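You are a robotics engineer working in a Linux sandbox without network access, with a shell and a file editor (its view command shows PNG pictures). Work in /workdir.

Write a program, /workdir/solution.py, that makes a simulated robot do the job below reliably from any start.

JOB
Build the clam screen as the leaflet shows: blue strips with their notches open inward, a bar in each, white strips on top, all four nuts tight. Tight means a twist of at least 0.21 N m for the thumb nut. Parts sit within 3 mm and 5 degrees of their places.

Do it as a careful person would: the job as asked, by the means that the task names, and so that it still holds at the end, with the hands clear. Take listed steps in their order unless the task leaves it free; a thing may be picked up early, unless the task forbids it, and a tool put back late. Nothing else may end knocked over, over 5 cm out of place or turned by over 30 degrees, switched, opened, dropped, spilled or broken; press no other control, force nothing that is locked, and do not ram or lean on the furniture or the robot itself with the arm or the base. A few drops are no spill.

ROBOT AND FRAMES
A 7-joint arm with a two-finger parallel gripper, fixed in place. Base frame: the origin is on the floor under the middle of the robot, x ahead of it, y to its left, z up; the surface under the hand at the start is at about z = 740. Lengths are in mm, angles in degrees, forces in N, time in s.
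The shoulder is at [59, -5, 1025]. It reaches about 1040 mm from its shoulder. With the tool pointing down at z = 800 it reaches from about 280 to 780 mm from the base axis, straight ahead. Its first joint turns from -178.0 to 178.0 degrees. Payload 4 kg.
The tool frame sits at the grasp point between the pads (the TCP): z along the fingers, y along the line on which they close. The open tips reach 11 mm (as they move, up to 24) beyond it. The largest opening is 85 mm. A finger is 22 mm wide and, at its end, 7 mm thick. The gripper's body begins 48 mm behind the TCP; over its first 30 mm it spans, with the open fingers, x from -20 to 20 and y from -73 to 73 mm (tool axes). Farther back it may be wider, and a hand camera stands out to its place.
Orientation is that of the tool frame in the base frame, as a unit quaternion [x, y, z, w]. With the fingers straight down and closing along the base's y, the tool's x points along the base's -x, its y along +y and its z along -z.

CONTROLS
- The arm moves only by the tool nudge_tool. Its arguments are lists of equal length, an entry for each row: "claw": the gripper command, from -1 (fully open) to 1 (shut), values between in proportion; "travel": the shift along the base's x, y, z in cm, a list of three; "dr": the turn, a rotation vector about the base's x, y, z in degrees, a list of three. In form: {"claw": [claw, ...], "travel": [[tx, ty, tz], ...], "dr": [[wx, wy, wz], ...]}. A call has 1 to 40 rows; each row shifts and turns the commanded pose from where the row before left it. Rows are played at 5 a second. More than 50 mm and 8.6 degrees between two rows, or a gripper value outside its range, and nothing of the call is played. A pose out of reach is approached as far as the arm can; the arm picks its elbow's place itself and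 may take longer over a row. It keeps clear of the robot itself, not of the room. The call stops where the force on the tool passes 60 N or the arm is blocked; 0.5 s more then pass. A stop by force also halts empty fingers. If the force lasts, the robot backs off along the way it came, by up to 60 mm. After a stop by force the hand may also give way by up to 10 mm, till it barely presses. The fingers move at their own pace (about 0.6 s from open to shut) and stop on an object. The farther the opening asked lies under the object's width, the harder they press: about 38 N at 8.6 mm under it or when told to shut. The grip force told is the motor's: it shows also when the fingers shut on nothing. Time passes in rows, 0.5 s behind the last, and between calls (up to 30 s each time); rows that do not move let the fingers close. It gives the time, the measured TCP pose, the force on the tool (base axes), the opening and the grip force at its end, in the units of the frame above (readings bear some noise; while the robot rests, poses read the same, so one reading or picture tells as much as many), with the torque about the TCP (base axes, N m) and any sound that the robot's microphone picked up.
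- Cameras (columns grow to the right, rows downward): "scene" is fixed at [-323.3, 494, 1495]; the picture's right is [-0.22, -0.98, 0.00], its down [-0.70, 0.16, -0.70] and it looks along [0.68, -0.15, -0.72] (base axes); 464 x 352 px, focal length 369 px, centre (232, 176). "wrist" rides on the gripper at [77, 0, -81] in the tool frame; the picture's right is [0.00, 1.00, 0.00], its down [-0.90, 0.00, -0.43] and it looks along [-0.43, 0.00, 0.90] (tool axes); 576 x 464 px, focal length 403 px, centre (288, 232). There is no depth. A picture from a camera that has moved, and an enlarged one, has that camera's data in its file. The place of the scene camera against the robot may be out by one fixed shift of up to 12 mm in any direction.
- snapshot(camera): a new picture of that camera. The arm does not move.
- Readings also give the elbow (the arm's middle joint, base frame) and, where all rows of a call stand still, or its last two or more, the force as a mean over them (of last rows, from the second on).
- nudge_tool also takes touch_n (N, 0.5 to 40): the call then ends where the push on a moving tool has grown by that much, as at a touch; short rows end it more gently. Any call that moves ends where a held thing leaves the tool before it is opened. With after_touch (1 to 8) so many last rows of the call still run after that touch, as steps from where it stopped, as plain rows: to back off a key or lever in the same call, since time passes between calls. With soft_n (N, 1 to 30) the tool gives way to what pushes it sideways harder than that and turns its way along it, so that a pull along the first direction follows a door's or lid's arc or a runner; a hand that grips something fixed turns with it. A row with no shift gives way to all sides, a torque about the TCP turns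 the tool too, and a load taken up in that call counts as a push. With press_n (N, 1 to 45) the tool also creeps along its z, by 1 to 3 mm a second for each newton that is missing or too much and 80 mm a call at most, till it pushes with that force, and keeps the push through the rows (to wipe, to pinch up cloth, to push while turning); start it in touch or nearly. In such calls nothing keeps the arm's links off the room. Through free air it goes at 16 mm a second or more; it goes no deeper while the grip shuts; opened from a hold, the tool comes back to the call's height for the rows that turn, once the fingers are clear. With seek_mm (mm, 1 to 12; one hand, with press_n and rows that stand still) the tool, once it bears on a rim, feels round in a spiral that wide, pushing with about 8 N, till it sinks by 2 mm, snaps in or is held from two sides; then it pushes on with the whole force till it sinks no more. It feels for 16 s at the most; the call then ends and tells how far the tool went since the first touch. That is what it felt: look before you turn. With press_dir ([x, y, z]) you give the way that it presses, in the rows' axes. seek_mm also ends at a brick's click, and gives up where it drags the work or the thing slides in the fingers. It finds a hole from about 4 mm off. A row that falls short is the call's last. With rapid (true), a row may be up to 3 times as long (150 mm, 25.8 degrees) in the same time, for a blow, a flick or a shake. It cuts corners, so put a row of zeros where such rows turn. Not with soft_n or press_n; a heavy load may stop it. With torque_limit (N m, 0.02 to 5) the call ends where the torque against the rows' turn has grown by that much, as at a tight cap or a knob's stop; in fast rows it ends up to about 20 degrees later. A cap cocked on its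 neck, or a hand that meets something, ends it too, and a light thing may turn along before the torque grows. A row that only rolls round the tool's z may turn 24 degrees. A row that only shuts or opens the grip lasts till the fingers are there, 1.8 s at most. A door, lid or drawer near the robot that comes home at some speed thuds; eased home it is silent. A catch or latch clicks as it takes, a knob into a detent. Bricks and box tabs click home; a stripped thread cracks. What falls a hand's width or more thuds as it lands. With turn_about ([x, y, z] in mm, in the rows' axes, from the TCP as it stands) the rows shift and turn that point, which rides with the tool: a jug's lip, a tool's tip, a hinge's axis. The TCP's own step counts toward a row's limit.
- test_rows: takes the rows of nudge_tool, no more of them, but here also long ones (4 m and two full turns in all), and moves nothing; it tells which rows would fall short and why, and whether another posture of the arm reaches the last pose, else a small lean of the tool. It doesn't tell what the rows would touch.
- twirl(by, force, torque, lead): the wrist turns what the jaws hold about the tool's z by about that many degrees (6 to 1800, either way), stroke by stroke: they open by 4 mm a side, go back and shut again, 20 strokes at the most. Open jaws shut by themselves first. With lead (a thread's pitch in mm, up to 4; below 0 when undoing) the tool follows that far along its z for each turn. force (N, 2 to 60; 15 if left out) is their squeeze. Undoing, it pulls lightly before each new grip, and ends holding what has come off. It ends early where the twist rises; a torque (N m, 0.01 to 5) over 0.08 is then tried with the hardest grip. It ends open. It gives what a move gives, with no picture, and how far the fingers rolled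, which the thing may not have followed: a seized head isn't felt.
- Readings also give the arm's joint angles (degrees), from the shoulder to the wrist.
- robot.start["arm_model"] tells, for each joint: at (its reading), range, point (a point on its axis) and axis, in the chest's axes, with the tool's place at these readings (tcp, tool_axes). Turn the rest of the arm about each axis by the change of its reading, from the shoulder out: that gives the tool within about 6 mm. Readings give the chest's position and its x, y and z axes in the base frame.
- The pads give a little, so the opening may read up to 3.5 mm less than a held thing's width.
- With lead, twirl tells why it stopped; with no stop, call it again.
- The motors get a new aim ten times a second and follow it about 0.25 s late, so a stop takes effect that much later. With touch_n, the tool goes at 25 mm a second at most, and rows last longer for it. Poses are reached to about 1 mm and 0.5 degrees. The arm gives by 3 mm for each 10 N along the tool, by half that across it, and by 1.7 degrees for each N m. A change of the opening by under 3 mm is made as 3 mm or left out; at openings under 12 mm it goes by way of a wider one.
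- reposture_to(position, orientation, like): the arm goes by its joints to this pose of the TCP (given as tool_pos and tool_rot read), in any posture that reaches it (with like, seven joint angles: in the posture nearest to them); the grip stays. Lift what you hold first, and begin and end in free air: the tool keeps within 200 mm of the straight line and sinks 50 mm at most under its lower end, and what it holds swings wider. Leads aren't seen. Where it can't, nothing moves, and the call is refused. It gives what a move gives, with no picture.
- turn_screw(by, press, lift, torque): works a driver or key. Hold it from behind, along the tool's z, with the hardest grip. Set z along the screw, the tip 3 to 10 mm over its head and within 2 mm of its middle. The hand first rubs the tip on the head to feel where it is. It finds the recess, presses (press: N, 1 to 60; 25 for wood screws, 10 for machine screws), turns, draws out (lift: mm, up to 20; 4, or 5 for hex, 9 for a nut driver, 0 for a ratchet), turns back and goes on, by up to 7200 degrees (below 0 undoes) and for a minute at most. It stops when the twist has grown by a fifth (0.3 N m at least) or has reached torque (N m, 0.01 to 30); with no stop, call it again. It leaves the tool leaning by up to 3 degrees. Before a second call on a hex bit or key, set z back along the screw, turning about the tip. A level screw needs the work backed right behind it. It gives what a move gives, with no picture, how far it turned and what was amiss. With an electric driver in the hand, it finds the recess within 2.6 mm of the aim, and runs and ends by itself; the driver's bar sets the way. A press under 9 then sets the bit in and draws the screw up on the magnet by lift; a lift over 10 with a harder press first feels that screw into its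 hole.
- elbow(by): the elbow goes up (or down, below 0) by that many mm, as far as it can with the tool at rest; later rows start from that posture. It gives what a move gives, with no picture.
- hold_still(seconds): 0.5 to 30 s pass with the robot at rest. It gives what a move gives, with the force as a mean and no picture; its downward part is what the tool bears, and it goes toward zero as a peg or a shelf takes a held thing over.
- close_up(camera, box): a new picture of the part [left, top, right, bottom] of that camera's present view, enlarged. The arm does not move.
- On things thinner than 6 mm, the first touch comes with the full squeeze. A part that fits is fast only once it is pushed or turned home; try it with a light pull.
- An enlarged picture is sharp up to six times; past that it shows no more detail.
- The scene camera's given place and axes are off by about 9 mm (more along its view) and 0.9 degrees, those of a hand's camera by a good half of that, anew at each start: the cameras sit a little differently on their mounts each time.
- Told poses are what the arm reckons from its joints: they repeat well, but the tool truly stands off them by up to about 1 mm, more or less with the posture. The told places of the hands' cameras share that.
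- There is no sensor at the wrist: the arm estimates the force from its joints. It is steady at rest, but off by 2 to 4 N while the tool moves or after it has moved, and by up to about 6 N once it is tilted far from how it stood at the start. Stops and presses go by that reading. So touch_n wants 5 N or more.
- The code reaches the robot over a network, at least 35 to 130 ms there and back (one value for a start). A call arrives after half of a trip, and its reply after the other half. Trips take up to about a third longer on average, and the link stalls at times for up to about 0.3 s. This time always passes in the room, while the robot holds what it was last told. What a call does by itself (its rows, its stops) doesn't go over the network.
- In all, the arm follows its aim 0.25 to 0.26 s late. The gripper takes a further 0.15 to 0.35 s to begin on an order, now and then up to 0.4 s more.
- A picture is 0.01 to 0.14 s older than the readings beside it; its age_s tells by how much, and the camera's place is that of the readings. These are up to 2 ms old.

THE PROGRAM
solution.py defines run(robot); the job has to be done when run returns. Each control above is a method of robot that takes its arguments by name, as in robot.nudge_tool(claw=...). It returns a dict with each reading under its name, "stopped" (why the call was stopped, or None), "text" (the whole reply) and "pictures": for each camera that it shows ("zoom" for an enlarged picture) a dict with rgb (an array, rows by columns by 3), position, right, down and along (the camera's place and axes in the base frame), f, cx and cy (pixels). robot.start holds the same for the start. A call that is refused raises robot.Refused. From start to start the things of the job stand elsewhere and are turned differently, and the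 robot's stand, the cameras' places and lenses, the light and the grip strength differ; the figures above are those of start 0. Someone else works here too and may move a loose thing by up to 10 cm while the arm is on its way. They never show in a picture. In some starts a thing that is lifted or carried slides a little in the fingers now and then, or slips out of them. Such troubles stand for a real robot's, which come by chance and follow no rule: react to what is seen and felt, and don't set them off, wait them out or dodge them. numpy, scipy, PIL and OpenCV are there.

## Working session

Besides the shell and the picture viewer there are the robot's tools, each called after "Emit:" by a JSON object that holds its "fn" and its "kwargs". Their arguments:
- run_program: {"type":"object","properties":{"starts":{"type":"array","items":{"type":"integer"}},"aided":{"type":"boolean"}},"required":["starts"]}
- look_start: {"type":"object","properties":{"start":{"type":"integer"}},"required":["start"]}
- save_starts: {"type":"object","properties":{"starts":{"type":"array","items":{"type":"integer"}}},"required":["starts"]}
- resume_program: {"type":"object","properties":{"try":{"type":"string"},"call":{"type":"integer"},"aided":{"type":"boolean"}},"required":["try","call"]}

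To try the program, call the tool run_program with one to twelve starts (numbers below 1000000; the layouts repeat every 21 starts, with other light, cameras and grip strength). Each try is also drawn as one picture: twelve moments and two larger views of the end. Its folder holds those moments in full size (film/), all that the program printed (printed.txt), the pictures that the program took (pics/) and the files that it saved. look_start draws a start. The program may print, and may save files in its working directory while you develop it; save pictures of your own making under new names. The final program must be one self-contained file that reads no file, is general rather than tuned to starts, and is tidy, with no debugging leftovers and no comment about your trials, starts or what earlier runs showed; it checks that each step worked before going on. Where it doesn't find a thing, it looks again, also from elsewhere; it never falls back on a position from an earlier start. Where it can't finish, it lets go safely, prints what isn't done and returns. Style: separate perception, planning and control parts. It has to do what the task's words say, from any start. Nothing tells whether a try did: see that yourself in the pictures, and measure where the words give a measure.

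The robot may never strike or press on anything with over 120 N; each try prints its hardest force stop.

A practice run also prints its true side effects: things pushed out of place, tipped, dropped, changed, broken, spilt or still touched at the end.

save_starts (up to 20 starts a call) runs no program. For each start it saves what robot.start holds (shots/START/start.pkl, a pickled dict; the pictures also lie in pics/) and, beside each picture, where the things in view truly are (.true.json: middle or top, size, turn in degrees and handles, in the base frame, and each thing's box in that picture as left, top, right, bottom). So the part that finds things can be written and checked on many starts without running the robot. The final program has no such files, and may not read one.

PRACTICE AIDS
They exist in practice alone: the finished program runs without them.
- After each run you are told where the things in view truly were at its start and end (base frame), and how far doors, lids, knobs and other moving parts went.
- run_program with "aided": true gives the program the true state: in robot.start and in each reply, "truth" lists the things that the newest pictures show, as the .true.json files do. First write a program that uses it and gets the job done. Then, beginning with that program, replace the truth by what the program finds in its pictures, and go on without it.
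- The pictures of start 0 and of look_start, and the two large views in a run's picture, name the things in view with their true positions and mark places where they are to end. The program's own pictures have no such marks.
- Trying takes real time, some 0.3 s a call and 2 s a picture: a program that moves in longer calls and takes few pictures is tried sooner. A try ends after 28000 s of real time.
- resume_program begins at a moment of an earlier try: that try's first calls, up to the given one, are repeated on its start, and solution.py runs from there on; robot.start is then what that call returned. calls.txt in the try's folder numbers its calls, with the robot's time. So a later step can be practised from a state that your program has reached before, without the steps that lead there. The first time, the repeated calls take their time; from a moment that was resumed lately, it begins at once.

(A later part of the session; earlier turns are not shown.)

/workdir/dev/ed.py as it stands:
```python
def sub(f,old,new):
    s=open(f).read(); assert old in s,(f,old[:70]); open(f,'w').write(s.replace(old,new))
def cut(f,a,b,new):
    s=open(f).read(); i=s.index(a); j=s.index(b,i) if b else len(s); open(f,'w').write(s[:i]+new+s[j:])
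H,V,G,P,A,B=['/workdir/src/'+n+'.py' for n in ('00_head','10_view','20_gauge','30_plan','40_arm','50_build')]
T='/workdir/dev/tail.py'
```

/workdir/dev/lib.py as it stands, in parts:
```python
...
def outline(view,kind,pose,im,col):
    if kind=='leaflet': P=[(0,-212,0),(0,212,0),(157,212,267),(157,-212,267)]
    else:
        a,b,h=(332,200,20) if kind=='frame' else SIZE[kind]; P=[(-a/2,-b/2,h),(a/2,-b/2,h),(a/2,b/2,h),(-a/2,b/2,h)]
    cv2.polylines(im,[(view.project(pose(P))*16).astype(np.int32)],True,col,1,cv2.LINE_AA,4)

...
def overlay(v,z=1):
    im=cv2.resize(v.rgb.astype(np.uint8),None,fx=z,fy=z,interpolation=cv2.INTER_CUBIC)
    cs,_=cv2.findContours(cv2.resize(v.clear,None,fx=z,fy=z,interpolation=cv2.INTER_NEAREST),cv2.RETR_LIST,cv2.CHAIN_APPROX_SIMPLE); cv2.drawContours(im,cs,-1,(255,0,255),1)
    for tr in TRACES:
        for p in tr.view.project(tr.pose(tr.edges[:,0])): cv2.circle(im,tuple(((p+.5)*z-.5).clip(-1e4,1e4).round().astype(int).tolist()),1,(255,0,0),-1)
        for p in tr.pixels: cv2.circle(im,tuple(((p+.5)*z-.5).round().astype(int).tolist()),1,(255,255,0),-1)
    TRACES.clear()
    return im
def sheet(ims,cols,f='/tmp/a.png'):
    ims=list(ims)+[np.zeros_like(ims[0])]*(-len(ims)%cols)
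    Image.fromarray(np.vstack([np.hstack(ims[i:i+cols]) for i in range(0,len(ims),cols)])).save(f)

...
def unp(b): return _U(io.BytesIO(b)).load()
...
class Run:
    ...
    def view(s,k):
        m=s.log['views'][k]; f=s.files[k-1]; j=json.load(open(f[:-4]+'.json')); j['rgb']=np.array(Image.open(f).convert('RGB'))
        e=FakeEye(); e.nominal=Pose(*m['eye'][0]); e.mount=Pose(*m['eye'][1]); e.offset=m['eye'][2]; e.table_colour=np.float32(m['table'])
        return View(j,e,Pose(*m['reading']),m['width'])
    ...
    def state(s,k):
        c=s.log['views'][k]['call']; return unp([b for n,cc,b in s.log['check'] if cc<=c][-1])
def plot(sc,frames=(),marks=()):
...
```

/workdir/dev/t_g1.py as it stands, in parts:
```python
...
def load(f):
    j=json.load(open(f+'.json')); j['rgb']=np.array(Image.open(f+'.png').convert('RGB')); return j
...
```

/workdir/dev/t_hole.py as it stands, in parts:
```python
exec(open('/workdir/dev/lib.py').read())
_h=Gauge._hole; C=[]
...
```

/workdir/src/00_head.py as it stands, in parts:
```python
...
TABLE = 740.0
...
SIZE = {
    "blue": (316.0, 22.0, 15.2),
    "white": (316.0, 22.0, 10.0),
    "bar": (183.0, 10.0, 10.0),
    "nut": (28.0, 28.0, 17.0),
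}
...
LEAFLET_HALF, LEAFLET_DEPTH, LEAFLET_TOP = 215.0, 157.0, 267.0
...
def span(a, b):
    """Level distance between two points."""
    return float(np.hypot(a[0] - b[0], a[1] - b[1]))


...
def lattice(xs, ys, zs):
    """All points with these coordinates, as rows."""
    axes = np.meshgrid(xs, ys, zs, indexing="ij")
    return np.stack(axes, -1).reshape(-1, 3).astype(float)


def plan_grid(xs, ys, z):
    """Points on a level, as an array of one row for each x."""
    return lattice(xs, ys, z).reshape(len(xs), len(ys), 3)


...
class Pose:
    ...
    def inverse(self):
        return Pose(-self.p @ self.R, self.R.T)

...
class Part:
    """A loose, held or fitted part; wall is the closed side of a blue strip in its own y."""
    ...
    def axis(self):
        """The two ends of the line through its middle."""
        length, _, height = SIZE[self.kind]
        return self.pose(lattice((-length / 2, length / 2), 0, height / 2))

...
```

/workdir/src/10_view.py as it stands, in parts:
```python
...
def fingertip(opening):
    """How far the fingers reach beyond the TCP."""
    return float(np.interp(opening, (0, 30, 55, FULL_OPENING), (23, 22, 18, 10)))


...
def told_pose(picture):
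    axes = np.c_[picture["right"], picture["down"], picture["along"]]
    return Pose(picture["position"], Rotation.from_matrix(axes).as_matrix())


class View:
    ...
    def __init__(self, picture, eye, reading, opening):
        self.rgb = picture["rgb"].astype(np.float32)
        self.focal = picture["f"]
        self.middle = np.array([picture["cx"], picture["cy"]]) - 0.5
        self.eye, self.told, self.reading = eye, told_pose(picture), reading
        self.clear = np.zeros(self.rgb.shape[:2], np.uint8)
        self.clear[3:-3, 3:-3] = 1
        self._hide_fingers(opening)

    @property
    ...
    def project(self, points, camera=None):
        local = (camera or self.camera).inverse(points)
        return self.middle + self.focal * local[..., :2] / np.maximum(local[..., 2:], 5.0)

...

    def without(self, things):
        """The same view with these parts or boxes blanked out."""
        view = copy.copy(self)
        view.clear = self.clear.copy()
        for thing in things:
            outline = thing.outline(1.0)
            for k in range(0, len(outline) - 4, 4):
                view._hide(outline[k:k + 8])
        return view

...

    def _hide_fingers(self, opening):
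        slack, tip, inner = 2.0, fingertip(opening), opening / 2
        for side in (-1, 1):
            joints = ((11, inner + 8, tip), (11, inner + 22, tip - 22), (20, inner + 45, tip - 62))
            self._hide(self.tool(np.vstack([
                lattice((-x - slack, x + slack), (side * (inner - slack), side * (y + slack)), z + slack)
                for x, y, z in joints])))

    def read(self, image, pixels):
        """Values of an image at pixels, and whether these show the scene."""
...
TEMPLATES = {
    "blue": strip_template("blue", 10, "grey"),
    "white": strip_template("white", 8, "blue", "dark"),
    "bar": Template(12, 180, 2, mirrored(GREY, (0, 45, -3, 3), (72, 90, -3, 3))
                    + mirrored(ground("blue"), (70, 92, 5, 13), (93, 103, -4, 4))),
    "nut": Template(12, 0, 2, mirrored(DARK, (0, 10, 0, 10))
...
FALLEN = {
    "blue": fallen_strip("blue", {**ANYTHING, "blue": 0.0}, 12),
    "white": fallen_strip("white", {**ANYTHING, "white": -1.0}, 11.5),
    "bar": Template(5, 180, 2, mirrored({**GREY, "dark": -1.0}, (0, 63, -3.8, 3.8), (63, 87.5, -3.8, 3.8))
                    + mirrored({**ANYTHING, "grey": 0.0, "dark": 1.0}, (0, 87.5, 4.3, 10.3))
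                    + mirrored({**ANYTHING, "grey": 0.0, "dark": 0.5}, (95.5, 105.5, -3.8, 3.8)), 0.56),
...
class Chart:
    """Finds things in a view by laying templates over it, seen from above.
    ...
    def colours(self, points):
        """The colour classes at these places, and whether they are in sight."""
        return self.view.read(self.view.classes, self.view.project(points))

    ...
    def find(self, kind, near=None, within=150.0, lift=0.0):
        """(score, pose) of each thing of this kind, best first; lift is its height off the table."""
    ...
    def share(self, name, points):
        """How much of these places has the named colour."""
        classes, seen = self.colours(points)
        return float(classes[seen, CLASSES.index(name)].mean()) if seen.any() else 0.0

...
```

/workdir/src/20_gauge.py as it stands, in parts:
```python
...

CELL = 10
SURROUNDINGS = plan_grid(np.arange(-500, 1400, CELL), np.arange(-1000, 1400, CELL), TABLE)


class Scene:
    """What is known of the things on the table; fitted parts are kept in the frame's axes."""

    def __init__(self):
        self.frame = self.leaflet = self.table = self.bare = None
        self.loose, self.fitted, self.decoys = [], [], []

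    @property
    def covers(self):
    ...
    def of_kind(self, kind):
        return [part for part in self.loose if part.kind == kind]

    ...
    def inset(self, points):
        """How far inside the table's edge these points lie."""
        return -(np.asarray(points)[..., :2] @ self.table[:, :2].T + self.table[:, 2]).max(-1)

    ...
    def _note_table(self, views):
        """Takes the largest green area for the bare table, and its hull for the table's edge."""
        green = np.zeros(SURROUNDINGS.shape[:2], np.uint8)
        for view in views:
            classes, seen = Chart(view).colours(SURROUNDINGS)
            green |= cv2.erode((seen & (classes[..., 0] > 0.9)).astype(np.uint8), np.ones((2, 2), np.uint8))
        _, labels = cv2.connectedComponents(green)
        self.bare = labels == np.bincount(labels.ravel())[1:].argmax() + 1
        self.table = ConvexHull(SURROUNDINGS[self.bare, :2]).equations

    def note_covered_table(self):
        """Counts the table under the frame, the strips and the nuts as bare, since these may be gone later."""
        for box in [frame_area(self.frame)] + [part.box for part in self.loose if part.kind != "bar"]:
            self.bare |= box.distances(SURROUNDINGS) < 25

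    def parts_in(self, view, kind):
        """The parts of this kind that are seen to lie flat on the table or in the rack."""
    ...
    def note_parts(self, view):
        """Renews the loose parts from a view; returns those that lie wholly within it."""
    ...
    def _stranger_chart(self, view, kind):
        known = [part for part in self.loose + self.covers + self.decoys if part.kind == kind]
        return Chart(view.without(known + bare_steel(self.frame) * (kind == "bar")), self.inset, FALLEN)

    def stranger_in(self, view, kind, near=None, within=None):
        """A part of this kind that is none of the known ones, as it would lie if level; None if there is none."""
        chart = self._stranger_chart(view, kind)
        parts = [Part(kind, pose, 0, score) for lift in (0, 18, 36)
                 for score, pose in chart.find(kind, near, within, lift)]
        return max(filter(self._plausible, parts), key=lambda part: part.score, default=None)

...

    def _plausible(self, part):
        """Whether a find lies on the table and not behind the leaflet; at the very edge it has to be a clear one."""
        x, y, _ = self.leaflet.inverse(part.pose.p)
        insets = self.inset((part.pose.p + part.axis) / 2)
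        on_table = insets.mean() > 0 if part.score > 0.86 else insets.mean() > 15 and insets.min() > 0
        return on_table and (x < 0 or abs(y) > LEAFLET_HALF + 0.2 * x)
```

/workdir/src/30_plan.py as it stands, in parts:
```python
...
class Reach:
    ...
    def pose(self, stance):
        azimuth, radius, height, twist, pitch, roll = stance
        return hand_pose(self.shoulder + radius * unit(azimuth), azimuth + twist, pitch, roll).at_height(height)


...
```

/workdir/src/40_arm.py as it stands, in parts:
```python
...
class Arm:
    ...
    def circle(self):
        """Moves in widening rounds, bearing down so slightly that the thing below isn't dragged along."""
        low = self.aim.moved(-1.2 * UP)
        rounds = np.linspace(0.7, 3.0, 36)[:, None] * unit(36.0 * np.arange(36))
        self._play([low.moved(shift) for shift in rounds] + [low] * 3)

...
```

View /tmp/a.png

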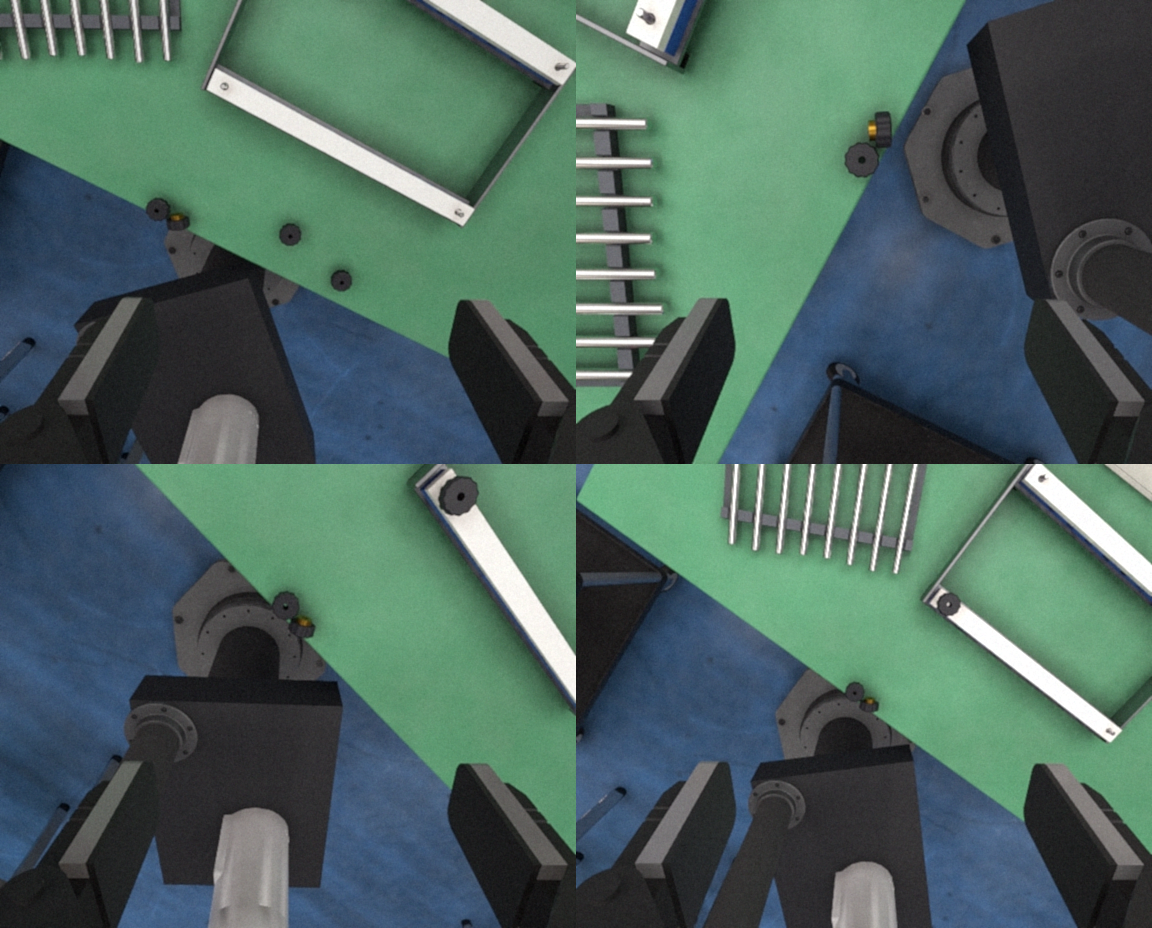

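```bash
cd /workdir && cat > /tmp/q.py <<'E'
exec(open('/workdir/dev/lib.py').read())
FALLEN['nut'].inset=-12
r=Run('051_start128')
def scene(k):
    s=Scene(); s.__dict__.update(r.state(k)['scene']); return s
for k in (48,50,88,86,75,74,233,232,222,221):
    s=scene(k); v=r.view(k); ch=s._stranger_chart(v,'nut')
    print(k,len(s.of_kind('nut')))
    for lift in (0,18,36):
        for sc,p in ch.find('nut',np.array([150,330,740.]),120,lift):
            part=Part('nut',p,0,sc)
            print('  ',lift,round(sc,2),p.p,'inset',round(float(s.inset(p.p)),1),'brass',round(ch.share('brass',p(lattice(np.arange(-12,13,2),np.arange(-12,13,2),8.5))),2),s._plausible(part))
E
python3 /tmp/q.py
```

```text
48 3
   18 0.67 [114.5  305.25 758.  ] inset -7.2 brass 0.0 False
   36 0.89 [138. 287. 776.] inset -3.5 brass 0.0 False
   36 0.89 [198. 227. 776.] inset -3.5 brass 0.0 False
   36 0.83 [172.75 251.   776.  ] inset -4.4 brass 0.0 False
   36 0.69 [121. 319. 776.] inset 7.1 brass 0.05 False
   36 0.66 [ 59.25 367.   776.  ] inset -2.7 brass 0.0 False
50 3
   0 0.68 [110. 315. 740.] inset -3.5 brass 0.08 False
   18 0.68 [107. 316. 758.] inset -4.9 brass 0.07 False
   36 0.67 [106.5  316.75 776.  ] inset -4.8 brass 0.07 False
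88 0
   0 0.96 [ 91.5 336.  740. ] inset -1.8 brass 0.0 False
   18 0.89 [ 91.75 344.75 758.  ] inset 4.6 brass 0.0 True
   18 0.87 [105.75 315.   758.  ] inset -6.5 brass 0.07 False
   36 0.88 [104. 321. 776.] inset -3.5 brass 0.05 False
   36 0.84 [ 91.   350.25 776.  ] inset 8.0 brass 0.0 False
86 0
   0 0.96 [ 91.5 337.  740. ] inset -1.1 brass 0.0 False
   18 0.9 [106.25 315.25 758.  ] inset -6.0 brass 0.06 False
   18 0.88 [ 93.   344.25 758.  ] inset 5.1 brass 0.0 True
   36 0.87 [106.25 320.   776.  ] inset -2.7 brass 0.04 False
   36 0.81 [ 93.5 349.  776. ] inset 8.8 brass 0.0 False
75 0
   0 0.96 [ 91.75 337.   740.  ] inset -0.9 brass 0.0 False
   18 0.89 [ 89. 342. 758.] inset 0.7 brass 0.0 True
   36 0.85 [102.25 321.25 776.  ] inset -4.6 brass 0.05 False
   36 0.84 [ 88.75 350.   776.  ] inset 6.2 brass 0.0 False
74 0
   0 0.97 [ 90.25 336.   740.  ] inset -2.7 brass 0.01 False
   18 0.83 [113.25 313.   758.  ] inset -2.7 brass 0.08 False
   18 0.81 [ 98.5 341.5 758. ] inset 7.1 brass 0.0 False
   36 0.88 [154. 271. 776.] inset -3.5 brass 0.0 False
   36 0.88 [216. 209. 776.] inset -3.5 brass 0.0 False
   36 0.83 [183.5  240.75 776.  ] inset -4.1 brass 0.0 False
   36 0.66 [ 40. 373. 776.] inset -12.0 brass 0.0 False
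   36 0.66 [ 68.5 359.  776. ] inset -1.8 brass 0.0 False
   36 0.64 [104.5 343.  776. ] inset 12.4 brass 0.0 False
233 0
   0 0.6 [244.75 447.75 740.  ] inset 185.6 brass 0.0 True
   36 0.99 [103.75 317.   776.  ] inset -6.5 brass 0.05 False
232 0
   18 0.9 [112.75 311.   758.  ] inset -4.4 brass 0.09 False
   36 0.88 [182. 243. 776.] inset -3.5 brass 0.0 False
   36 0.85 [214.75 209.   776.  ] inset -4.4 brass 0.0 False
   36 0.81 [119. 312. 776.] inset 0.7 brass 0.08 False
222 0
221 0
   18 0.9 [110.25 312.75 758.  ] inset -4.9 brass 0.1 False
   18 0.74 [ 84.75 326.75 758.  ] inset -13.1 brass 0.0 False
   36 0.89 [154. 271. 776.] inset -3.5 brass 0.0 False
   36 0.88 [214. 211. 776.] inset -3.5 brass 0.0 False
   36 0.81 [191.25 233.75 776.  ] inset -3.5 brass 0.0 False
   36 0.8 [118.75 310.   776.  ] inset -0.9 brass 0.01 False
   36 0.71 [ 91. 334. 776.] inset -3.5 brass 0.0 False
   36 0.63 [ 51.25 375.   776.  ] inset -2.7 brass 0.0 False
```

```bash
cd /workdir && cat > /tmp/q.py <<'E'
exec(open('/workdir/dev/lib.py').read())
import collections
R=collections.defaultdict(list)
for d in sorted(glob.glob('/workdir/runs/0[2-5]*')):
    try:
        log=pickle.load(open(d+'/log.pkl','rb')); st=unp(log['check'][0][2]); s=Scene(); s.__dict__.update(st['scene'])
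        n=int(d.split('start')[1])
        R[n%21].append((round(min(float(s.inset(p.pose.p)) for p in s.of_kind('nut'))),len(s.of_kind('nut')),round(min(float(s.inset(p.pose.p)) for p in s.loose if p.kind!='nut'))))
    except Exception as e: pass
for k in sorted(R): print(k,sorted(R[k])[:7])
E
python3 /tmp/q.py; grep -n "inset\|\.bare\|\.table\b" src/*.py
```

```text
0 [(24, 4, 89), (25, 4, 87), (27, 4, 84)]
1 [(64, 4, 137), (68, 4, 134)]
2 [(1, 4, 118)]
3 [(31, 4, 117)]
4 [(48, 4, 127), (51, 4, 126), (52, 4, 130), (54, 4, 127)]
5 [(37, 4, 110), (39, 4, 111), (39, 4, 111), (39, 4, 112), (40, 4, 109), (40, 4, 110), (40, 4, 111)]
6 [(13, 4, 107), (13, 4, 109), (14, 4, 107), (14, 4, 107), (14, 4, 109), (14, 4, 110), (14, 4, 110)]
7 [(11, 4, 76), (11, 4, 76), (12, 4, 75), (12, 4, 76), (13, 4, 75)]
8 [(28, 4, 106), (30, 4, 100), (31, 4, 105), (32, 4, 99), (32, 4, 100), (32, 4, 102), (32, 4, 103)]
9 [(21, 4, 124), (21, 4, 124), (22, 4, 127)]
10 [(47, 4, 97), (49, 4, 97), (49, 4, 97), (49, 4, 97), (49, 4, 97), (49, 4, 97), (49, 4, 97)]
11 [(36, 4, 133), (37, 4, 127), (37, 4, 129), (37, 4, 129), (37, 4, 129), (37, 4, 129), (37, 4, 133)]
12 [(4, 4, 87), (4, 4, 87), (5, 4, 80), (5, 4, 80), (5, 4, 81), (5, 4, 86), (5, 4, 86)]
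13 [(55, 3, 57), (56, 4, 58)]
14 [(47, 4, 98), (47, 4, 99)]
15 [(21, 4, 141)]
16 [(18, 4, 110), (19, 4, 111)]
17 [(28, 4, 109), (30, 4, 108), (33, 4, 109), (34, 4, 108), (34, 4, 113), (35, 4, 108), (35, 4, 114)]
18 [(19, 4, 91)]
19 [(29, 4, 112), (29, 4, 114), (30, 4, 112)]
20 [(57, 4, 124), (57, 4, 124)]
src/10_view.py:141:    inset: float = 0.0   # how far inside the table's edge its middle has to be
src/10_view.py:184:                      + mirrored(ground("white", "blue"), (172, 184, -96, 96)), inset=75),
src/10_view.py:224:    Given inset (how far inside the table's edge places lie), it looks for things on the table only, and
src/10_view.py:230:    def __init__(self, view, inset=None, templates=TEMPLATES):
src/10_view.py:231:        self.view, self.inset, self.templates = view, inset, templates
src/10_view.py:241:        if self.inset and weights[:, -1].any():
src/10_view.py:242:            fits = np.maximum(fits, (self.inset(points) < 0)[..., None] * weights[:, -1])
src/10_view.py:289:            keep = self.inset(places) > template.inset if self.inset else slice(None)
src/20_gauge.py:370:        self.frame = self.leaflet = self.table = self.bare = None
src/20_gauge.py:383:    def inset(self, points):
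src/20_gauge.py:385:        return -(np.asarray(points)[..., :2] @ self.table[:, :2].T + self.table[:, 2]).max(-1)
src/20_gauge.py:402:        self.bare = labels == np.bincount(labels.ravel())[1:].argmax() + 1
src/20_gauge.py:403:        self.table = ConvexHull(SURROUNDINGS[self.bare, :2]).equations
src/20_gauge.py:408:            self.bare |= box.distances(SURROUNDINGS) < 25
src/20_gauge.py:412:        chart = Chart(view.without(self.covers), self.inset)
src/20_gauge.py:433:        return Chart(view.without(known + bare_steel(self.frame) * (kind == "bar")), self.inset, FALLEN)
src/20_gauge.py:473:        insets = self.inset((part.pose.p + part.axis) / 2)
src/20_gauge.py:474:        on_table = insets.mean() > 0 if part.score > 0.86 else insets.mean() > 15 and insets.min() > 0
src/30_plan.py:431:            if self.scene.inset(corners).min() > 5 and self.workable(goal, 8.0):
src/30_plan.py:491:        inset = scene.inset(SURROUNDINGS)
src/30_plan.py:492:        merit = np.where(scene.bare & (room > 6) & (inset > 2), np.minimum(room, 38) + np.minimum(inset, 28), 0)
src/50_build.py:119:            for _, pose in Chart(view, self.scene.inset).find("frame", known.p, within)[:1]:
```

```bash
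cd /workdir && cp -r src dev/keep/src_051 && cat > /tmp/e.py <<'E'
exec(open('/workdir/dev/ed.py').read())
cut(G,'        green = np.zeros(SURROUNDINGS','    def note_covered_table','''        fine = surroundings(CELL / 4)
        green = np.zeros(fine.shape[:2], np.uint8)
        for view in views:
            classes, seen = Chart(view).colours(fine)
            green |= cv2.erode((seen & (classes[..., 0] > 0.9)).astype(np.uint8), np.ones((5, 5), np.uint8))
        _, labels = cv2.connectedComponents(green)
        bare = labels == np.bincount(labels.ravel())[1:].argmax() + 1
        self.table, self.bare = ConvexHull(fine[bare, :2]).equations, bare[::4, ::4]

''')
cut(G,'CELL = 10\n','class Scene','''def surroundings(cell):
    """A grid on the table's level, over all that the robot can see."""
    return plan_grid(np.arange(-500, 1400, cell), np.arange(-1000, 1400, cell), TABLE)


CELL = 10
SURROUNDINGS = surroundings(CELL)


''')
sub(V,'''    def without(self, things):''','''    def behind(self, points):
        """The spots on the table's level against which these points are seen."""
        camera = self.camera.p
        return camera + (points - camera) * (camera[2] - TABLE) / (camera[2] - points[..., 2:])

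    def without(self, things):''')
sub(V,'''(self.inset(points) < 0)[..., None]''','''(self.inset(self.view.behind(points)) < 0)[..., None]''')
sub(V,'''self.inset(places) > template.inset''','''self.inset(self.view.behind(places)) > template.inset''')
E
python3 /tmp/e.py; cat > dev/t_edge.py <<'E'
exec(open('/workdir/dev/lib.py').read())
T={}; ims=[]
for d in sorted(glob.glob('/workdir/runs/05[01]*')):
    r=Run(d.split('/')[-1]); st=unp(r.log['check'][0][2]); s=Scene(); s.__dict__.update(st['scene'])
    old=copy.copy(s); views=[r.view(k) for k in range(1,12)]
    for v in views: v.eye.__dict__.update(st['eye'])
    t=time.process_time(); s._note_table(views); t=time.process_time()-t
    T[d]=s.table
    nuts=np.array([p.pose.p for p in s.of_kind('nut')])
    rim=SURROUNDINGS[np.abs(old.inset(SURROUNDINGS))<3]; g=s.inset(rim)-old.inset(rim)
    print(d[-9:],round(t,1),len(s.table),len(old.table),np.sort(old.inset(nuts))[:2],np.sort(s.inset(nuts))[:2],np.percentile(g,[0,10,50,90,100]),s.bare.sum(),old.bare.sum())
    ims.append(cv2.resize(plot(s),None,fx=.5,fy=.5,interpolation=cv2.INTER_AREA))
pickle.dump(T,open('/tmp/tables.pkl','wb')); sheet(ims[:12],4)
E
python3 dev/t_edge.py
```

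```text
start2027 0.5 16 10 [38.16 66.8 ] [49.97 78.17] [-7.06 -6.4   3.45 12.06 12.37] 5833 6674
start3001 0.4 19 9 [30.22 85.55] [39.76 95.7 ] [-5.05 -3.    3.45 10.35 11.26] 5412 6689
start3008 0.4 15 10 [38.77 59.66] [48.68 70.71] [-7.07 -7.07  3.54 11.72 12.37] 5728 6572
start3050 0.4 22 9 [40.4  62.51] [52.02 74.52] [-6.64 -4.13  2.44 11.84 12.37] 5825 6654
start4206 0.4 19 15 [13.98 28.26] [21.29 35.47] [-6.24 -2.24  2.95  9.26 12.19] 4750 6170
start4209 0.4 16 5 [21.   69.17] [32.94 80.21] [-7.06 -5.83  4.42 12.29 12.37] 5542 6784
start4213 0.4 12 7 [56.05 76.  ] [66.05 86.  ] [-5.02  0.26  7.17 12.5  12.5 ] 6006 6647
start4229 0.4 16 8 [27.68 84.66] [39.46 96.2 ] [-7.07 -6.14  0.   11.99 12.37] 5807 6648
_start126 0.4 15 10 [24.78 35.56] [36.46 45.78] [-7.07 -4.95  2.36 12.29 12.37] 6024 6905
_start128 0.4 12 6 [ 0.96 24.09] [10.38 35.23] [-5.59 -5.3   3.54 11.4  12.36] 5717 6624
_start131 0.4 18 11 [38.93 61.73] [48.72 71.91] [-5.91 -4.87  3.54 10.11 12.21] 5755 6598
_start133 0.4 13 8 [11.43 48.42] [20.77 58.42] [-2.96 -2.16  7.9  10.   12.46] 6026 6750
_start136 0.4 16 8 [48.83 79.56] [59.44 89.94] [-6.91 -5.3   2.74 10.61 12.42] 5770 6637
_start138 0.4 15 8 [ 5.18 19.1 ] [15.19 27.71] [-7.07 -5.28  0.   10.61 12.37] 5837 6705
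_start139 0.4 12 5 [54.72 76.2 ] [64.72 85.63] [-5.3 -5.   2.5 12.5 12.5] 5986 6669
_start140 0.4 16 9 [46.69 67.94] [59.06 78.36] [-7.07 -5.49  3.54 12.37 12.37] 5729 6576
```

View /tmp/a.png

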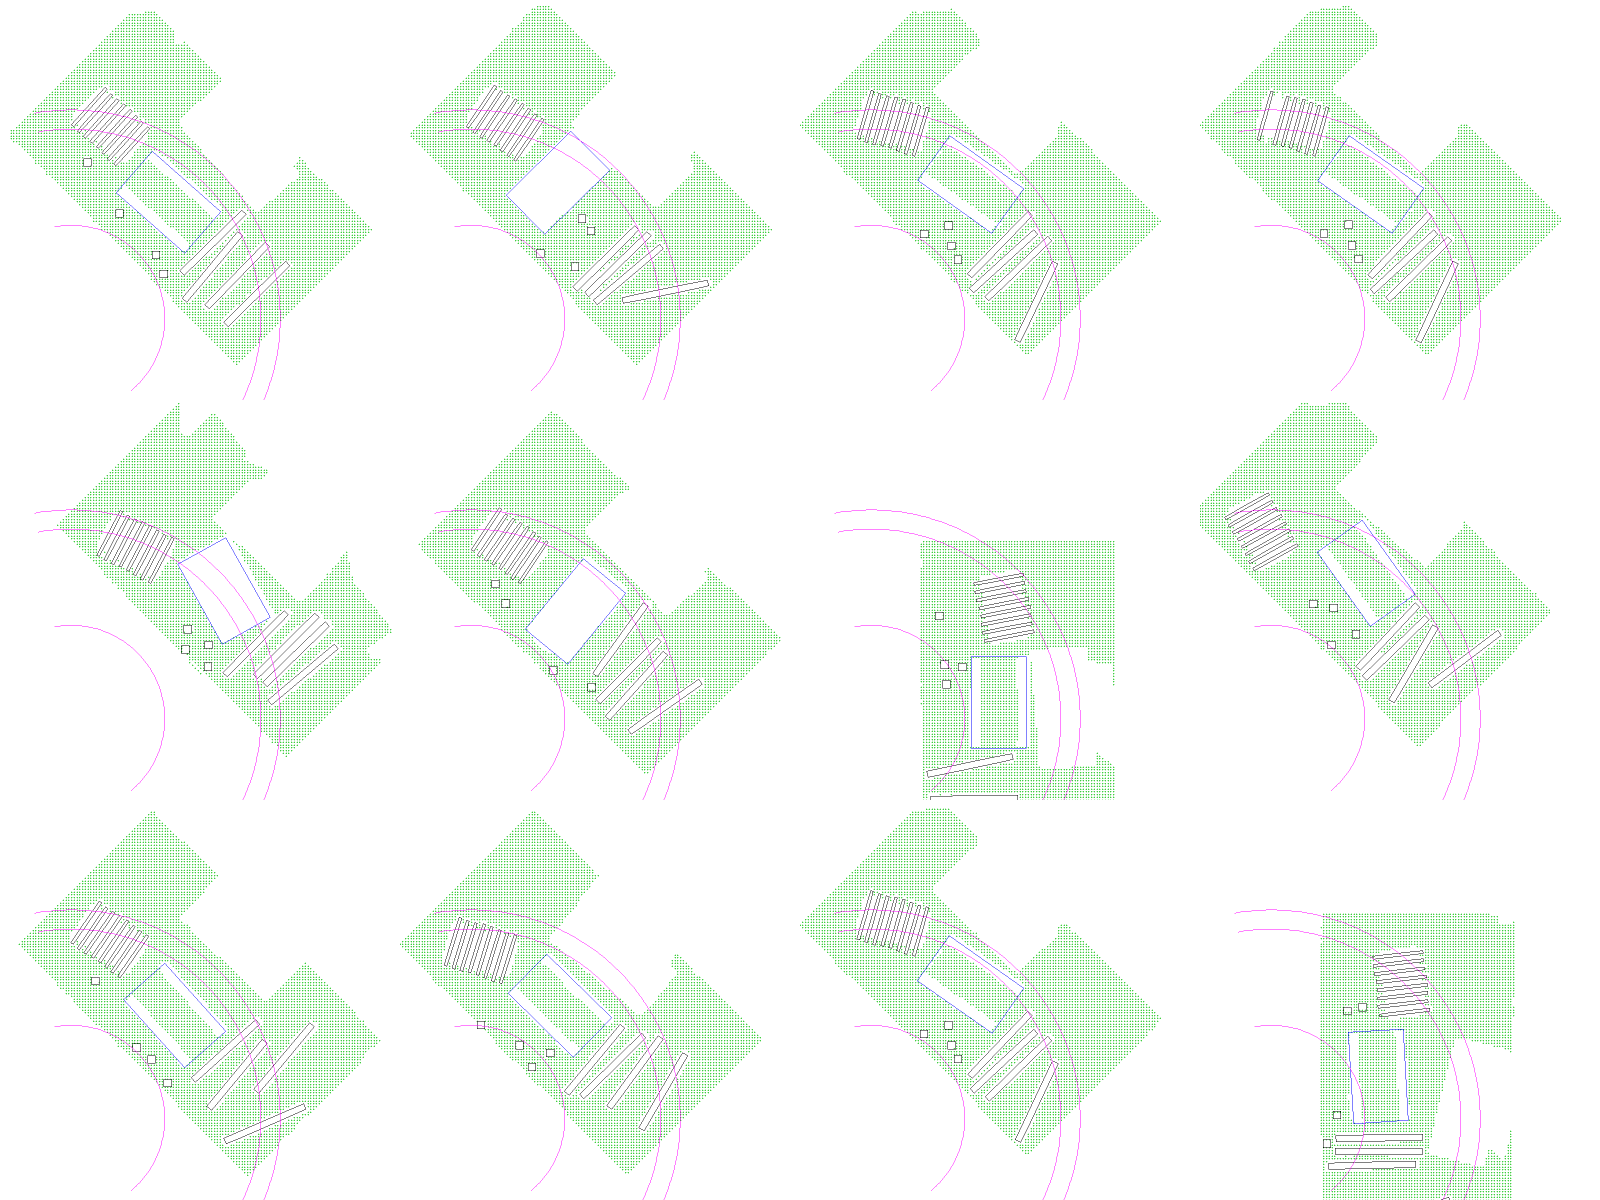

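```bash
cd /workdir && cat > dev/t_edge2.py <<'E'
exec(open('/workdir/dev/lib.py').read())
cv2.setNumThreads(1)
T=pickle.load(open('/tmp/tables.pkl','rb'))
for d in sorted(glob.glob('/workdir/runs/'+sys.argv[1]+'*')):
    r=Run(d.split('/')[-1]); st=unp(r.log['check'][0][2]); s=Scene(); s.__dict__.update(st['scene']); s.table=T[d]
    out=[]; n=0
    for k in range(1,12):
        v=r.view(k); v.eye.__dict__.update(st['eye'])
        jobs=[(TEMPLATES,kind,0) for kind in SIZE]+[(FALLEN,'nut',l) for l in (0,18,36)]+[(FALLEN,kind,l) for kind in ('bar','blue','white') for l in (0,36) if k in (8,10)]
        for tm,kind,l in jobs:
            for sc,p in Chart(v,s.inset,tm).find(kind,None,None,l):
                part=Part(kind,p,0,sc); ins=s.inset((p.p+part.axis)/2)
                real=any(np.linalg.norm(v.project(o.axis.mean(0))-v.project(part.axis.mean(0)))<10 for o in s.of_kind(kind))
                n+=real and tm is TEMPLATES and kind=='nut'
                x,y,_=s.leaflet.inverse(p.p)
                if ins.min()<45 and not real and (x<0 or abs(y)>LEAFLET_HALF+.2*x): out.append(f"{'F' if tm is FALLEN else 'T'}{kind}{l}@{k}:{sc:.2f}({ins.mean():.0f},{ins.min():.0f})")
    print(d[-9:],n,' '.join(out),flush=True)
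E
(OMP_NUM_THREADS=1 python3 dev/t_edge2.py 050 > /tmp/a.txt & OMP_NUM_THREADS=1 python3 dev/t_edge2.py 051 > /tmp/b.txt; wait); cut -c1-400 /tmp/a.txt /tmp/b.txt
```

```text
start2027 20 Fblue0@8:0.58(6,-66) Fblue0@8:0.58(5,-56) Fblue36@8:0.60(10,-63)
start3001 15 Tblue0@1:0.87(-53,-55) Tblue0@1:0.78(-31,-40) Tblue0@1:0.75(-28,-36) Tblue0@4:0.72(-16,-30) Fblue0@8:0.65(16,-48) Fblue0@8:0.61(25,-41) Fblue0@8:0.59(-4,-60) Fblue0@8:0.58(15,-43) Fblue0@8:0.56(27,-20) Fblue36@8:0.66(18,-47) Fblue36@8:0.62(24,-43) Fblue36@8:0.58(9,-50) Fblue0@10:0.65(11,-50) Fblue0@10:0.59(15,-25) Fblue0@10:0.58(13,-59) Fblue36@10:0.66(17,-47) Fblue36@10:0.59(25,-16)
start3008 20 Tblue0@1:0.82(-47,-50) Tblue0@4:0.72(-30,-36) Tblue0@8:0.71(22,-55) Fblue0@8:0.68(34,-42) Fblue0@8:0.63(16,-36) Fblue0@8:0.58(9,-52) Fblue0@8:0.57(18,-53) Fblue36@8:0.66(26,-50) Fblue36@8:0.62(17,-36) Fblue36@8:0.59(7,-54) Fblue36@8:0.57(24,-29) Fblue36@8:0.57(14,-57) Fblue36@8:0.56(10,-23) Fblue0@10:0.68(32,-45) Fblue0@10:0.62(11,-62) Fblue36@10:0.67(33,-44) Fblue36@10:0.62(32,-27) F
start3050 22 Fbar0@8:0.68(-6,-40) Fbar36@8:0.57(-11,-38) Fblue0@10:0.56(9,-66)
start4206 19 
start4209 20 Tbar0@1:0.72(-26,-27) Fnut0@8:0.61(46,41) Fnut18@8:0.60(45,40) Fblue0@8:0.56(4,-57) Fnut0@9:0.60(3,-2) Fnut18@9:0.60(9,4)
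start4213 15 
start4229 19 Tbar0@4:0.71(-20,-23) Fblue0@8:0.57(10,-67) Fblue0@8:0.56(10,-58) Fblue0@8:0.56(43,-14) Fblue36@8:0.58(15,-62) Fblue36@8:0.57(5,-63) Fblue0@10:0.57(8,-70) Fblue36@10:0.58(25,-53)
_start126 16 Tblue0@1:0.75(-44,-60) Tblue0@5:0.71(-52,-57) Fblue0@8:0.60(13,-50) Fblue0@8:0.57(44,-34) Fblue36@8:0.59(14,-50) Fblue36@8:0.57(36,-38)
_start128 10 Tbar0@6:0.73(-37,-38) Fblue0@8:0.59(34,-36) Fblue0@8:0.59(-1,-52) Fblue0@8:0.58(24,-33) Fblue36@8:0.59(33,-35) Fblue36@8:0.59(4,-46) Fblue36@8:0.58(21,-40) Fblue36@8:0.58(30,-30) Fblue0@10:0.66(32,-45) Fblue0@10:0.60(32,-38) Fblue0@10:0.57(11,-37) Fblue36@10:0.66(36,-42) Fblue36@10:0.61(36,-17) Fblue36@10:0.59(45,-24)
_start131 19 Tblue0@1:0.81(-48,-55) Tblue0@5:0.76(-45,-58) Fblue0@8:0.64(24,-52) Fblue0@8:0.62(14,-35) Fblue0@8:0.59(17,-47) Fblue0@8:0.57(22,-31) Fblue36@8:0.65(32,-45) Fblue36@8:0.63(17,-35) Fblue36@8:0.60(15,-49) Fblue36@8:0.57(2,-68) Fblue0@10:0.67(4,-70) Fblue0@10:0.64(25,-52) Fblue0@10:0.59(22,-35) Fblue36@10:0.66(32,-45) Fblue36@10:0.60(31,-28)
_start133 19 Tbar0@3:0.76(-21,-27) Fblue0@8:0.65(13,-65) Fblue0@8:0.59(21,-52) Fblue36@8:0.64(32,-46) Fblue36@8:0.56(35,-41) Fbar0@10:0.56(4,-33) Fbar36@10:0.58(16,-25) Fbar36@10:0.58(6,-25)
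_start136 15 Tblue0@1:0.81(-52,-60) Tblue0@1:0.75(-32,-38) Fblue0@8:0.63(21,-40) Fblue0@8:0.61(-2,-58) Fblue0@8:0.61(26,-43) Fblue0@8:0.60(7,-48) Fblue36@8:0.63(27,-36) Fblue36@8:0.61(4,-50) Fblue36@8:0.60(30,-37) Fblue36@8:0.59(13,-44) Fblue0@10:0.69(16,-61) Fblue0@10:0.64(16,-43) Fblue0@10:0.63(12,-56) Fblue0@10:0.58(9,-68) Fblue36@10:0.67(46,-32) Fblue36@10:0.66(30,-31) Fblue36@10:0.62(15,-59)
_start138 13 Fblue0@8:0.60(27,-44) Fblue0@8:0.60(-1,-56) Fblue36@8:0.60(4,-48) Fblue36@8:0.60(34,-34)
_start139 12 Tblue0@2:0.87(-49,-69) Tblue0@3:0.76(-39,-54) Tbar0@6:0.71(-8,-11) Fnut0@8:0.76(10,3) Fnut18@8:0.75(20,13) Fnut36@8:0.77(30,23) Fblue0@8:0.60(17,-9) Fblue36@8:0.60(39,14) Fblue0@10:0.59(-47,-58) Fblue0@10:0.56(0,-27) Fblue0@10:0.56(-23,-44) Fblue36@10:0.59(-38,-56) Fblue36@10:0.56(-12,-35) Fblue36@10:0.56(8,-19)
_start140 14 Tblue0@1:0.81(-47,-58) Tblue0@1:0.76(-32,-39) Tblue0@4:0.74(-20,-22) Tblue0@4:0.71(-32,-62) Fblue0@8:0.65(33,-44) Fblue0@8:0.61(30,-41) Fblue0@8:0.60(4,-55) Fblue0@8:0.58(20,-21) Fblue0@8:0.57(24,-40) Fblue36@8:0.65(34,-44) Fblue36@8:0.61(4,-51) Fblue36@8:0.61(32,-37) Fblue36@8:0.58(23,-20) Tblue0@10:0.73(47,-32) Fblue0@10:0.65(39,-39) Fblue0@10:0.65(8,-65) Fblue0@10:0.57(32,-43) Fblu
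```

```bash
cd /workdir && grep " nuts " runs/051_start139/log.txt; cat > /tmp/q.py <<'E'
exec(open('/workdir/dev/lib.py').read())
T=pickle.load(open('/tmp/tables.pkl','rb')); ims=[]
for name,k in (('051_start139',8),('051_start139',9),('051_start139',10),('050_start4209',9)):
    r=Run(name); st=unp(r.log['check'][0][2]); s=Scene(); s.__dict__.update(st['scene']); s.table=T[r.d]
    v=r.view(k); v.eye.__dict__.update(st['eye']); im=overlay(v)
    f=surroundings(2.5); 
    for p in v.project(f[np.abs(s.inset(f))<.6]): cv2.circle(im,tuple(p.clip(-1e4,1e4).round().astype(int).tolist()),0,(255,0,0),-1)
    for sc,p in Chart(v,s.inset).find('nut'): outline(v,'nut',p,im,(255,255,0)); print(name,k,round(sc,2),p.p)
    for sc,p in Chart(v,s.inset,FALLEN).find('nut'): outline(v,'nut',p,im,(0,255,255))
    ims.append(im)
sheet(ims,2)
E
python3 /tmp/q.py
```

```text
   71.7 c54     nuts [array([389.95, 184.88, 740.  ]), array([326.2 , 192.63, 740.  ]), array([304.72, 370.58, 740.  ])]
051_start139 8 0.96 [388.64 183.57 740.  ]
051_start139 8 0.95 [331.89 121.07 740.  ]
051_start139 9 0.96 [326.17 191.82 740.  ]
051_start139 9 0.95 [332.92 121.32 740.  ]
051_start139 9 0.95 [303.92 369.32 740.  ]
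051_start139 9 0.95 [390.17 184.07 740.  ]
051_start139 10 0.97 [389.95 184.88 740.  ]
051_start139 10 0.96 [326.2  192.63 740.  ]
051_start139 10 0.95 [304.7  369.63 740.  ]
050_start4209 9 0.96 [496.21 108.82 740.  ]
050_start4209 9 0.96 [180.71 412.07 740.  ]
050_start4209 9 0.95 [356.46 170.82 740.  ]
050_start4209 9 0.71 [144.71 483.57 740.  ]
```

View /tmp/a.png

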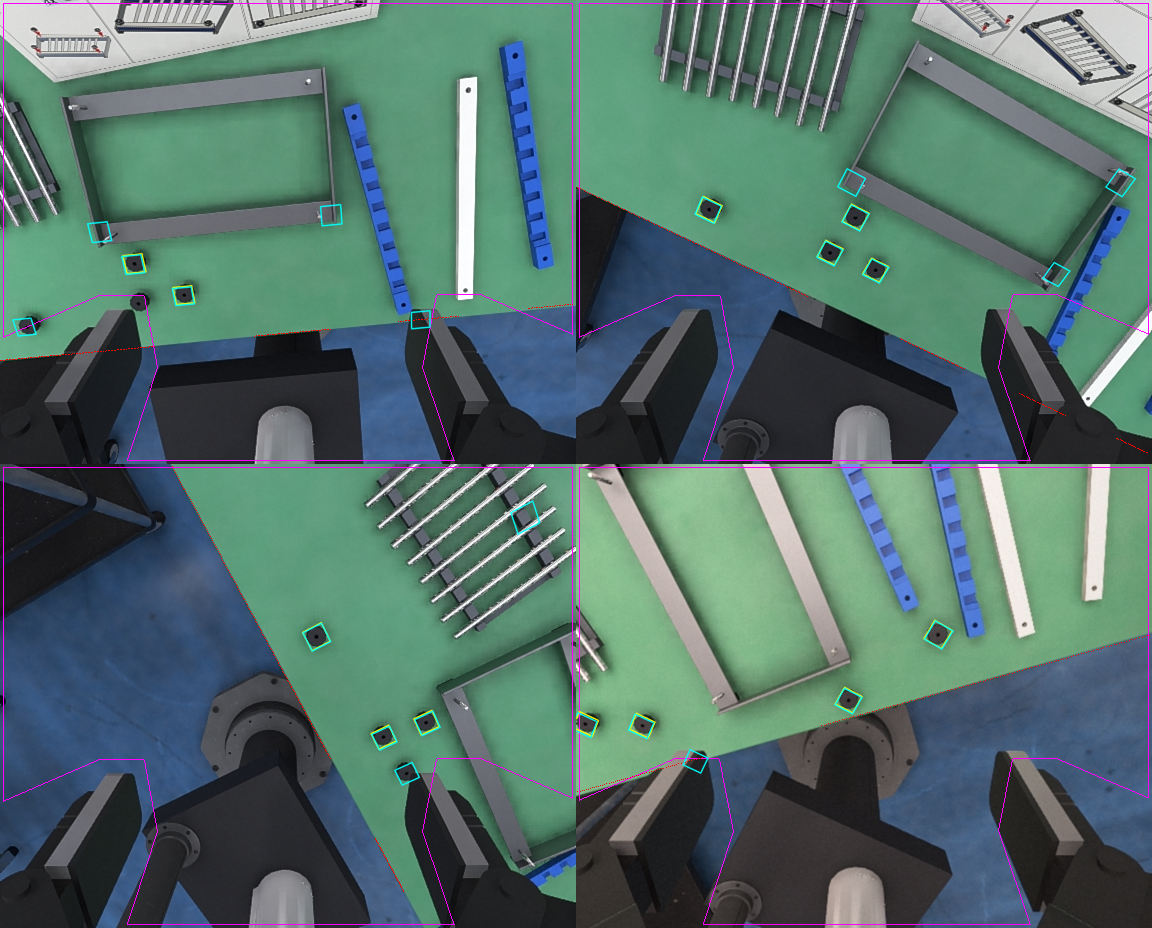

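```bash
cd /workdir && cat > /tmp/e.py <<'E'
exec(open('/workdir/dev/ed.py').read())
cut(G,'    def _plausible','' ,'''    def _plausible(self, part):
        """Whether a find lies on the table with its middle half, and not behind the leaflet."""
        x, y, _ = self.leaflet.inverse(part.pose.p)
        return self.inset((part.pose.p + part.axis) / 2).min() > -5 and (x < 0 or abs(y) > LEAFLET_HALF + 0.2 * x)


''')
sub(V,'''        self.eye, self.told, self.reading = eye, told_pose(picture), reading
''','''        self.eye, self.told, self.reading, self.opening = eye, told_pose(picture), reading, opening
''')
sub(V,'        self._hide_fingers(opening)\n','        self.hide_fingers()\n')
sub(V,'''    def _hide_fingers(self, opening):
        slack, tip, inner = 2.0, fingertip(opening), opening / 2
''','''    def hide_fingers(self):
        """Blanks out the fingers, going by what is known so far of the camera's mount."""
        slack, tip, inner = 2.0, fingertip(self.opening), self.opening / 2
''')
sub(B,'''        for view in views:
            self.scene.note_parts(view)
        self.scene.note_covered_table()''','''        for view in views:
            view.hide_fingers()
            self.scene.note_parts(view)
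        self.scene.note_covered_table()''')
sub(P,'self.scene.inset(corners).min() > 5','self.scene.inset(corners).min() > 15')
sub(P,'(inset > 2), np.minimum(room, 38) + np.minimum(inset, 28)','(inset > 10), np.minimum(room, 38) + np.minimum(inset, 38)')
E
python3 /tmp/e.py; cat > dev/t_bear.py <<'E'
exec(open('/workdir/dev/lib.py').read())
cv2.setNumThreads(1)
for d in sorted(glob.glob('/workdir/runs/'+sys.argv[1]+'*')):
    r=Run(d.split('/')[-1]); st=unp(r.log['check'][0][2]); s=Scene(); s.__dict__.update(st['scene']); old=s.loose; s.loose=[]
    views=[r.view(k) for k in range(1,12)]
    for v in views: v.eye.__dict__.update(st['eye'])
    s._note_table(views); seen=[]
    for v in views: v.hide_fingers(); seen+=s.note_parts(v)
    print(d[-9:],[(k,len(s.of_kind(k)),sum(p.kind==k for p in old)) for k in SIZE],[(sum(span(p.pose.p,n.pose.p)<8 for p in seen),round(n.score,2),round(float(s.inset(n.pose.p)))) for n in s.of_kind('nut')],flush=True)
E
(OMP_NUM_THREADS=1 python3 dev/t_bear.py 050 > /tmp/a.txt & OMP_NUM_THREADS=1 python3 dev/t_bear.py 051 > /tmp/b.txt; wait); cut -c1-400 /tmp/a.txt /tmp/b.txt; tail -c 300 src/20_gauge.py | cat -A | tail -4
cat > /tmp/q.py <<'E'
exec(open('/workdir/dev/lib.py').read())
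r=Run('051_start128'); T=pickle.load(open('/tmp/tables.pkl','rb'))
for k in (48,50,88,86,75,74,233,232,222,221):
    s=Scene(); s.__dict__.update(r.state(k)['scene']); s.table=T[r.d]; v=r.view(k)
    p=s.stranger_in(v,'nut',np.array([150,330,740.]),120)
    print(k,p and (round(p.score,2),p.pose.p),[(round(n.score,2),n.pose.p) for n in s.parts_in(v,'nut') if n.pose.p[0]<150])
E
python3 /tmp/q.py
```

```text
start2027 [('blue', 2, 2), ('white', 2, 2), ('bar', 8, 8), ('nut', 4, 4)] [(4, 0.95, 78), (5, 0.95, 50), (4, 0.95, 138), (5, 0.95, 90)]
start3001 [('blue', 2, 2), ('white', 2, 2), ('bar', 8, 8), ('nut', 4, 4)] [(3, 0.97, 236), (3, 0.97, 228), (5, 0.97, 96), (2, 0.96, 40)]
start3008 [('blue', 2, 2), ('white', 2, 2), ('bar', 8, 8), ('nut', 4, 4)] [(3, 0.96, 89), (4, 0.96, 71), (5, 0.95, 134), (3, 0.95, 49)]
start3050 [('blue', 2, 2), ('white', 2, 2), ('bar', 8, 7), ('nut', 4, 4)] [(4, 0.97, 75), (3, 0.97, 93), (2, 0.96, 51), (5, 0.96, 137)]
start4206 [('blue', 2, 2), ('white', 2, 2), ('bar', 8, 8), ('nut', 4, 4)] [(4, 0.96, 79), (5, 0.96, 94), (4, 0.94, 35), (5, 0.85, 20)]
start4209 [('blue', 2, 2), ('white', 2, 2), ('bar', 8, 8), ('nut', 4, 4)] [(1, 0.95, 31), (4, 0.96, 89), (4, 0.95, 105), (4, 0.95, 80)]
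start4213 [('blue', 2, 2), ('white', 2, 2), ('bar', 8, 8), ('nut', 4, 4)] [(2, 0.96, 93), (2, 0.96, 86), (5, 0.96, 150), (5, 0.96, 66)]
start4229 [('blue', 2, 2), ('white', 2, 2), ('bar', 8, 8), ('nut', 4, 4)] [(2, 0.96, 39), (5, 0.97, 140), (6, 0.97, 130), (4, 0.96, 96)]
_start126 [('blue', 2, 2), ('white', 2, 2), ('bar', 8, 8), ('nut', 4, 4)] [(3, 0.94, 39), (3, 0.96, 54), (2, 0.95, 46), (4, 0.94, 110)]
_start128 [('blue', 2, 2), ('white', 2, 2), ('bar', 8, 8), ('nut', 4, 4)] [(3, 0.96, 118), (2, 0.95, 35), (2, 0.94, 58), (2, 0.91, 10)]
_start131 [('blue', 2, 2), ('white', 2, 2), ('bar', 8, 8), ('nut', 4, 4)] [(3, 0.97, 90), (4, 0.96, 72), (2, 0.95, 49), (5, 0.96, 134)]
_start133 [('blue', 2, 2), ('white', 2, 2), ('bar', 8, 8), ('nut', 4, 4)] [(2, 0.95, 58), (4, 0.96, 21), (5, 0.97, 150), (5, 0.97, 96)]
_start136 [('blue', 2, 2), ('white', 2, 2), ('bar', 8, 8), ('nut', 4, 4)] [(2, 0.96, 100), (2, 0.95, 59), (4, 0.96, 125), (4, 0.95, 90)]
_start138 [('blue', 2, 2), ('white', 2, 2), ('bar', 8, 8), ('nut', 4, 4)] [(2, 0.91, 15), (6, 0.95, 98), (2, 0.93, 34), (2, 0.94, 28)]
_start139 [('blue', 2, 2), ('white', 2, 2), ('bar', 8, 8), ('nut', 4, 3)] [(2, 0.95, 92), (5, 0.97, 149), (2, 0.96, 86), (5, 0.96, 65)]
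_start140 [('blue', 2, 2), ('white', 2, 2), ('bar', 8, 8), ('nut', 4, 4)] [(2, 0.95, 59), (4, 0.95, 78), (4, 0.95, 84), (3, 0.94, 103)]
        x, y, _ = self.leaflet.inverse(part.pose.p)$
        return self.inset((part.pose.p + part.axis) / 2).min() > -5 and (x < 0 or abs(y) > LEAFLET_HALF + 0.2 * x)$
$
$
48 None [(0.78, array([ 92.1 , 338.75, 740.  ]))]
50 (0.68, array([110., 315., 740.])) [(0.72, array([ 91.39, 340.38, 740.  ]))]
88 (0.91, array([ 92.  , 338.75, 740.  ])) [(0.88, array([ 92.18, 340.62, 740.  ]))]
86 (0.9, array([ 92., 339., 740.])) [(0.85, array([ 91.94, 340.26, 740.  ]))]
75 (0.86, array([ 92., 338., 740.])) [(0.84, array([ 92.15, 339.84, 740.  ]))]
74 (0.85, array([ 91.  , 338.75, 740.  ])) []
233 (0.6, array([244.75, 447.75, 740.  ])) []
232 None []
222 None []
221 None []
```

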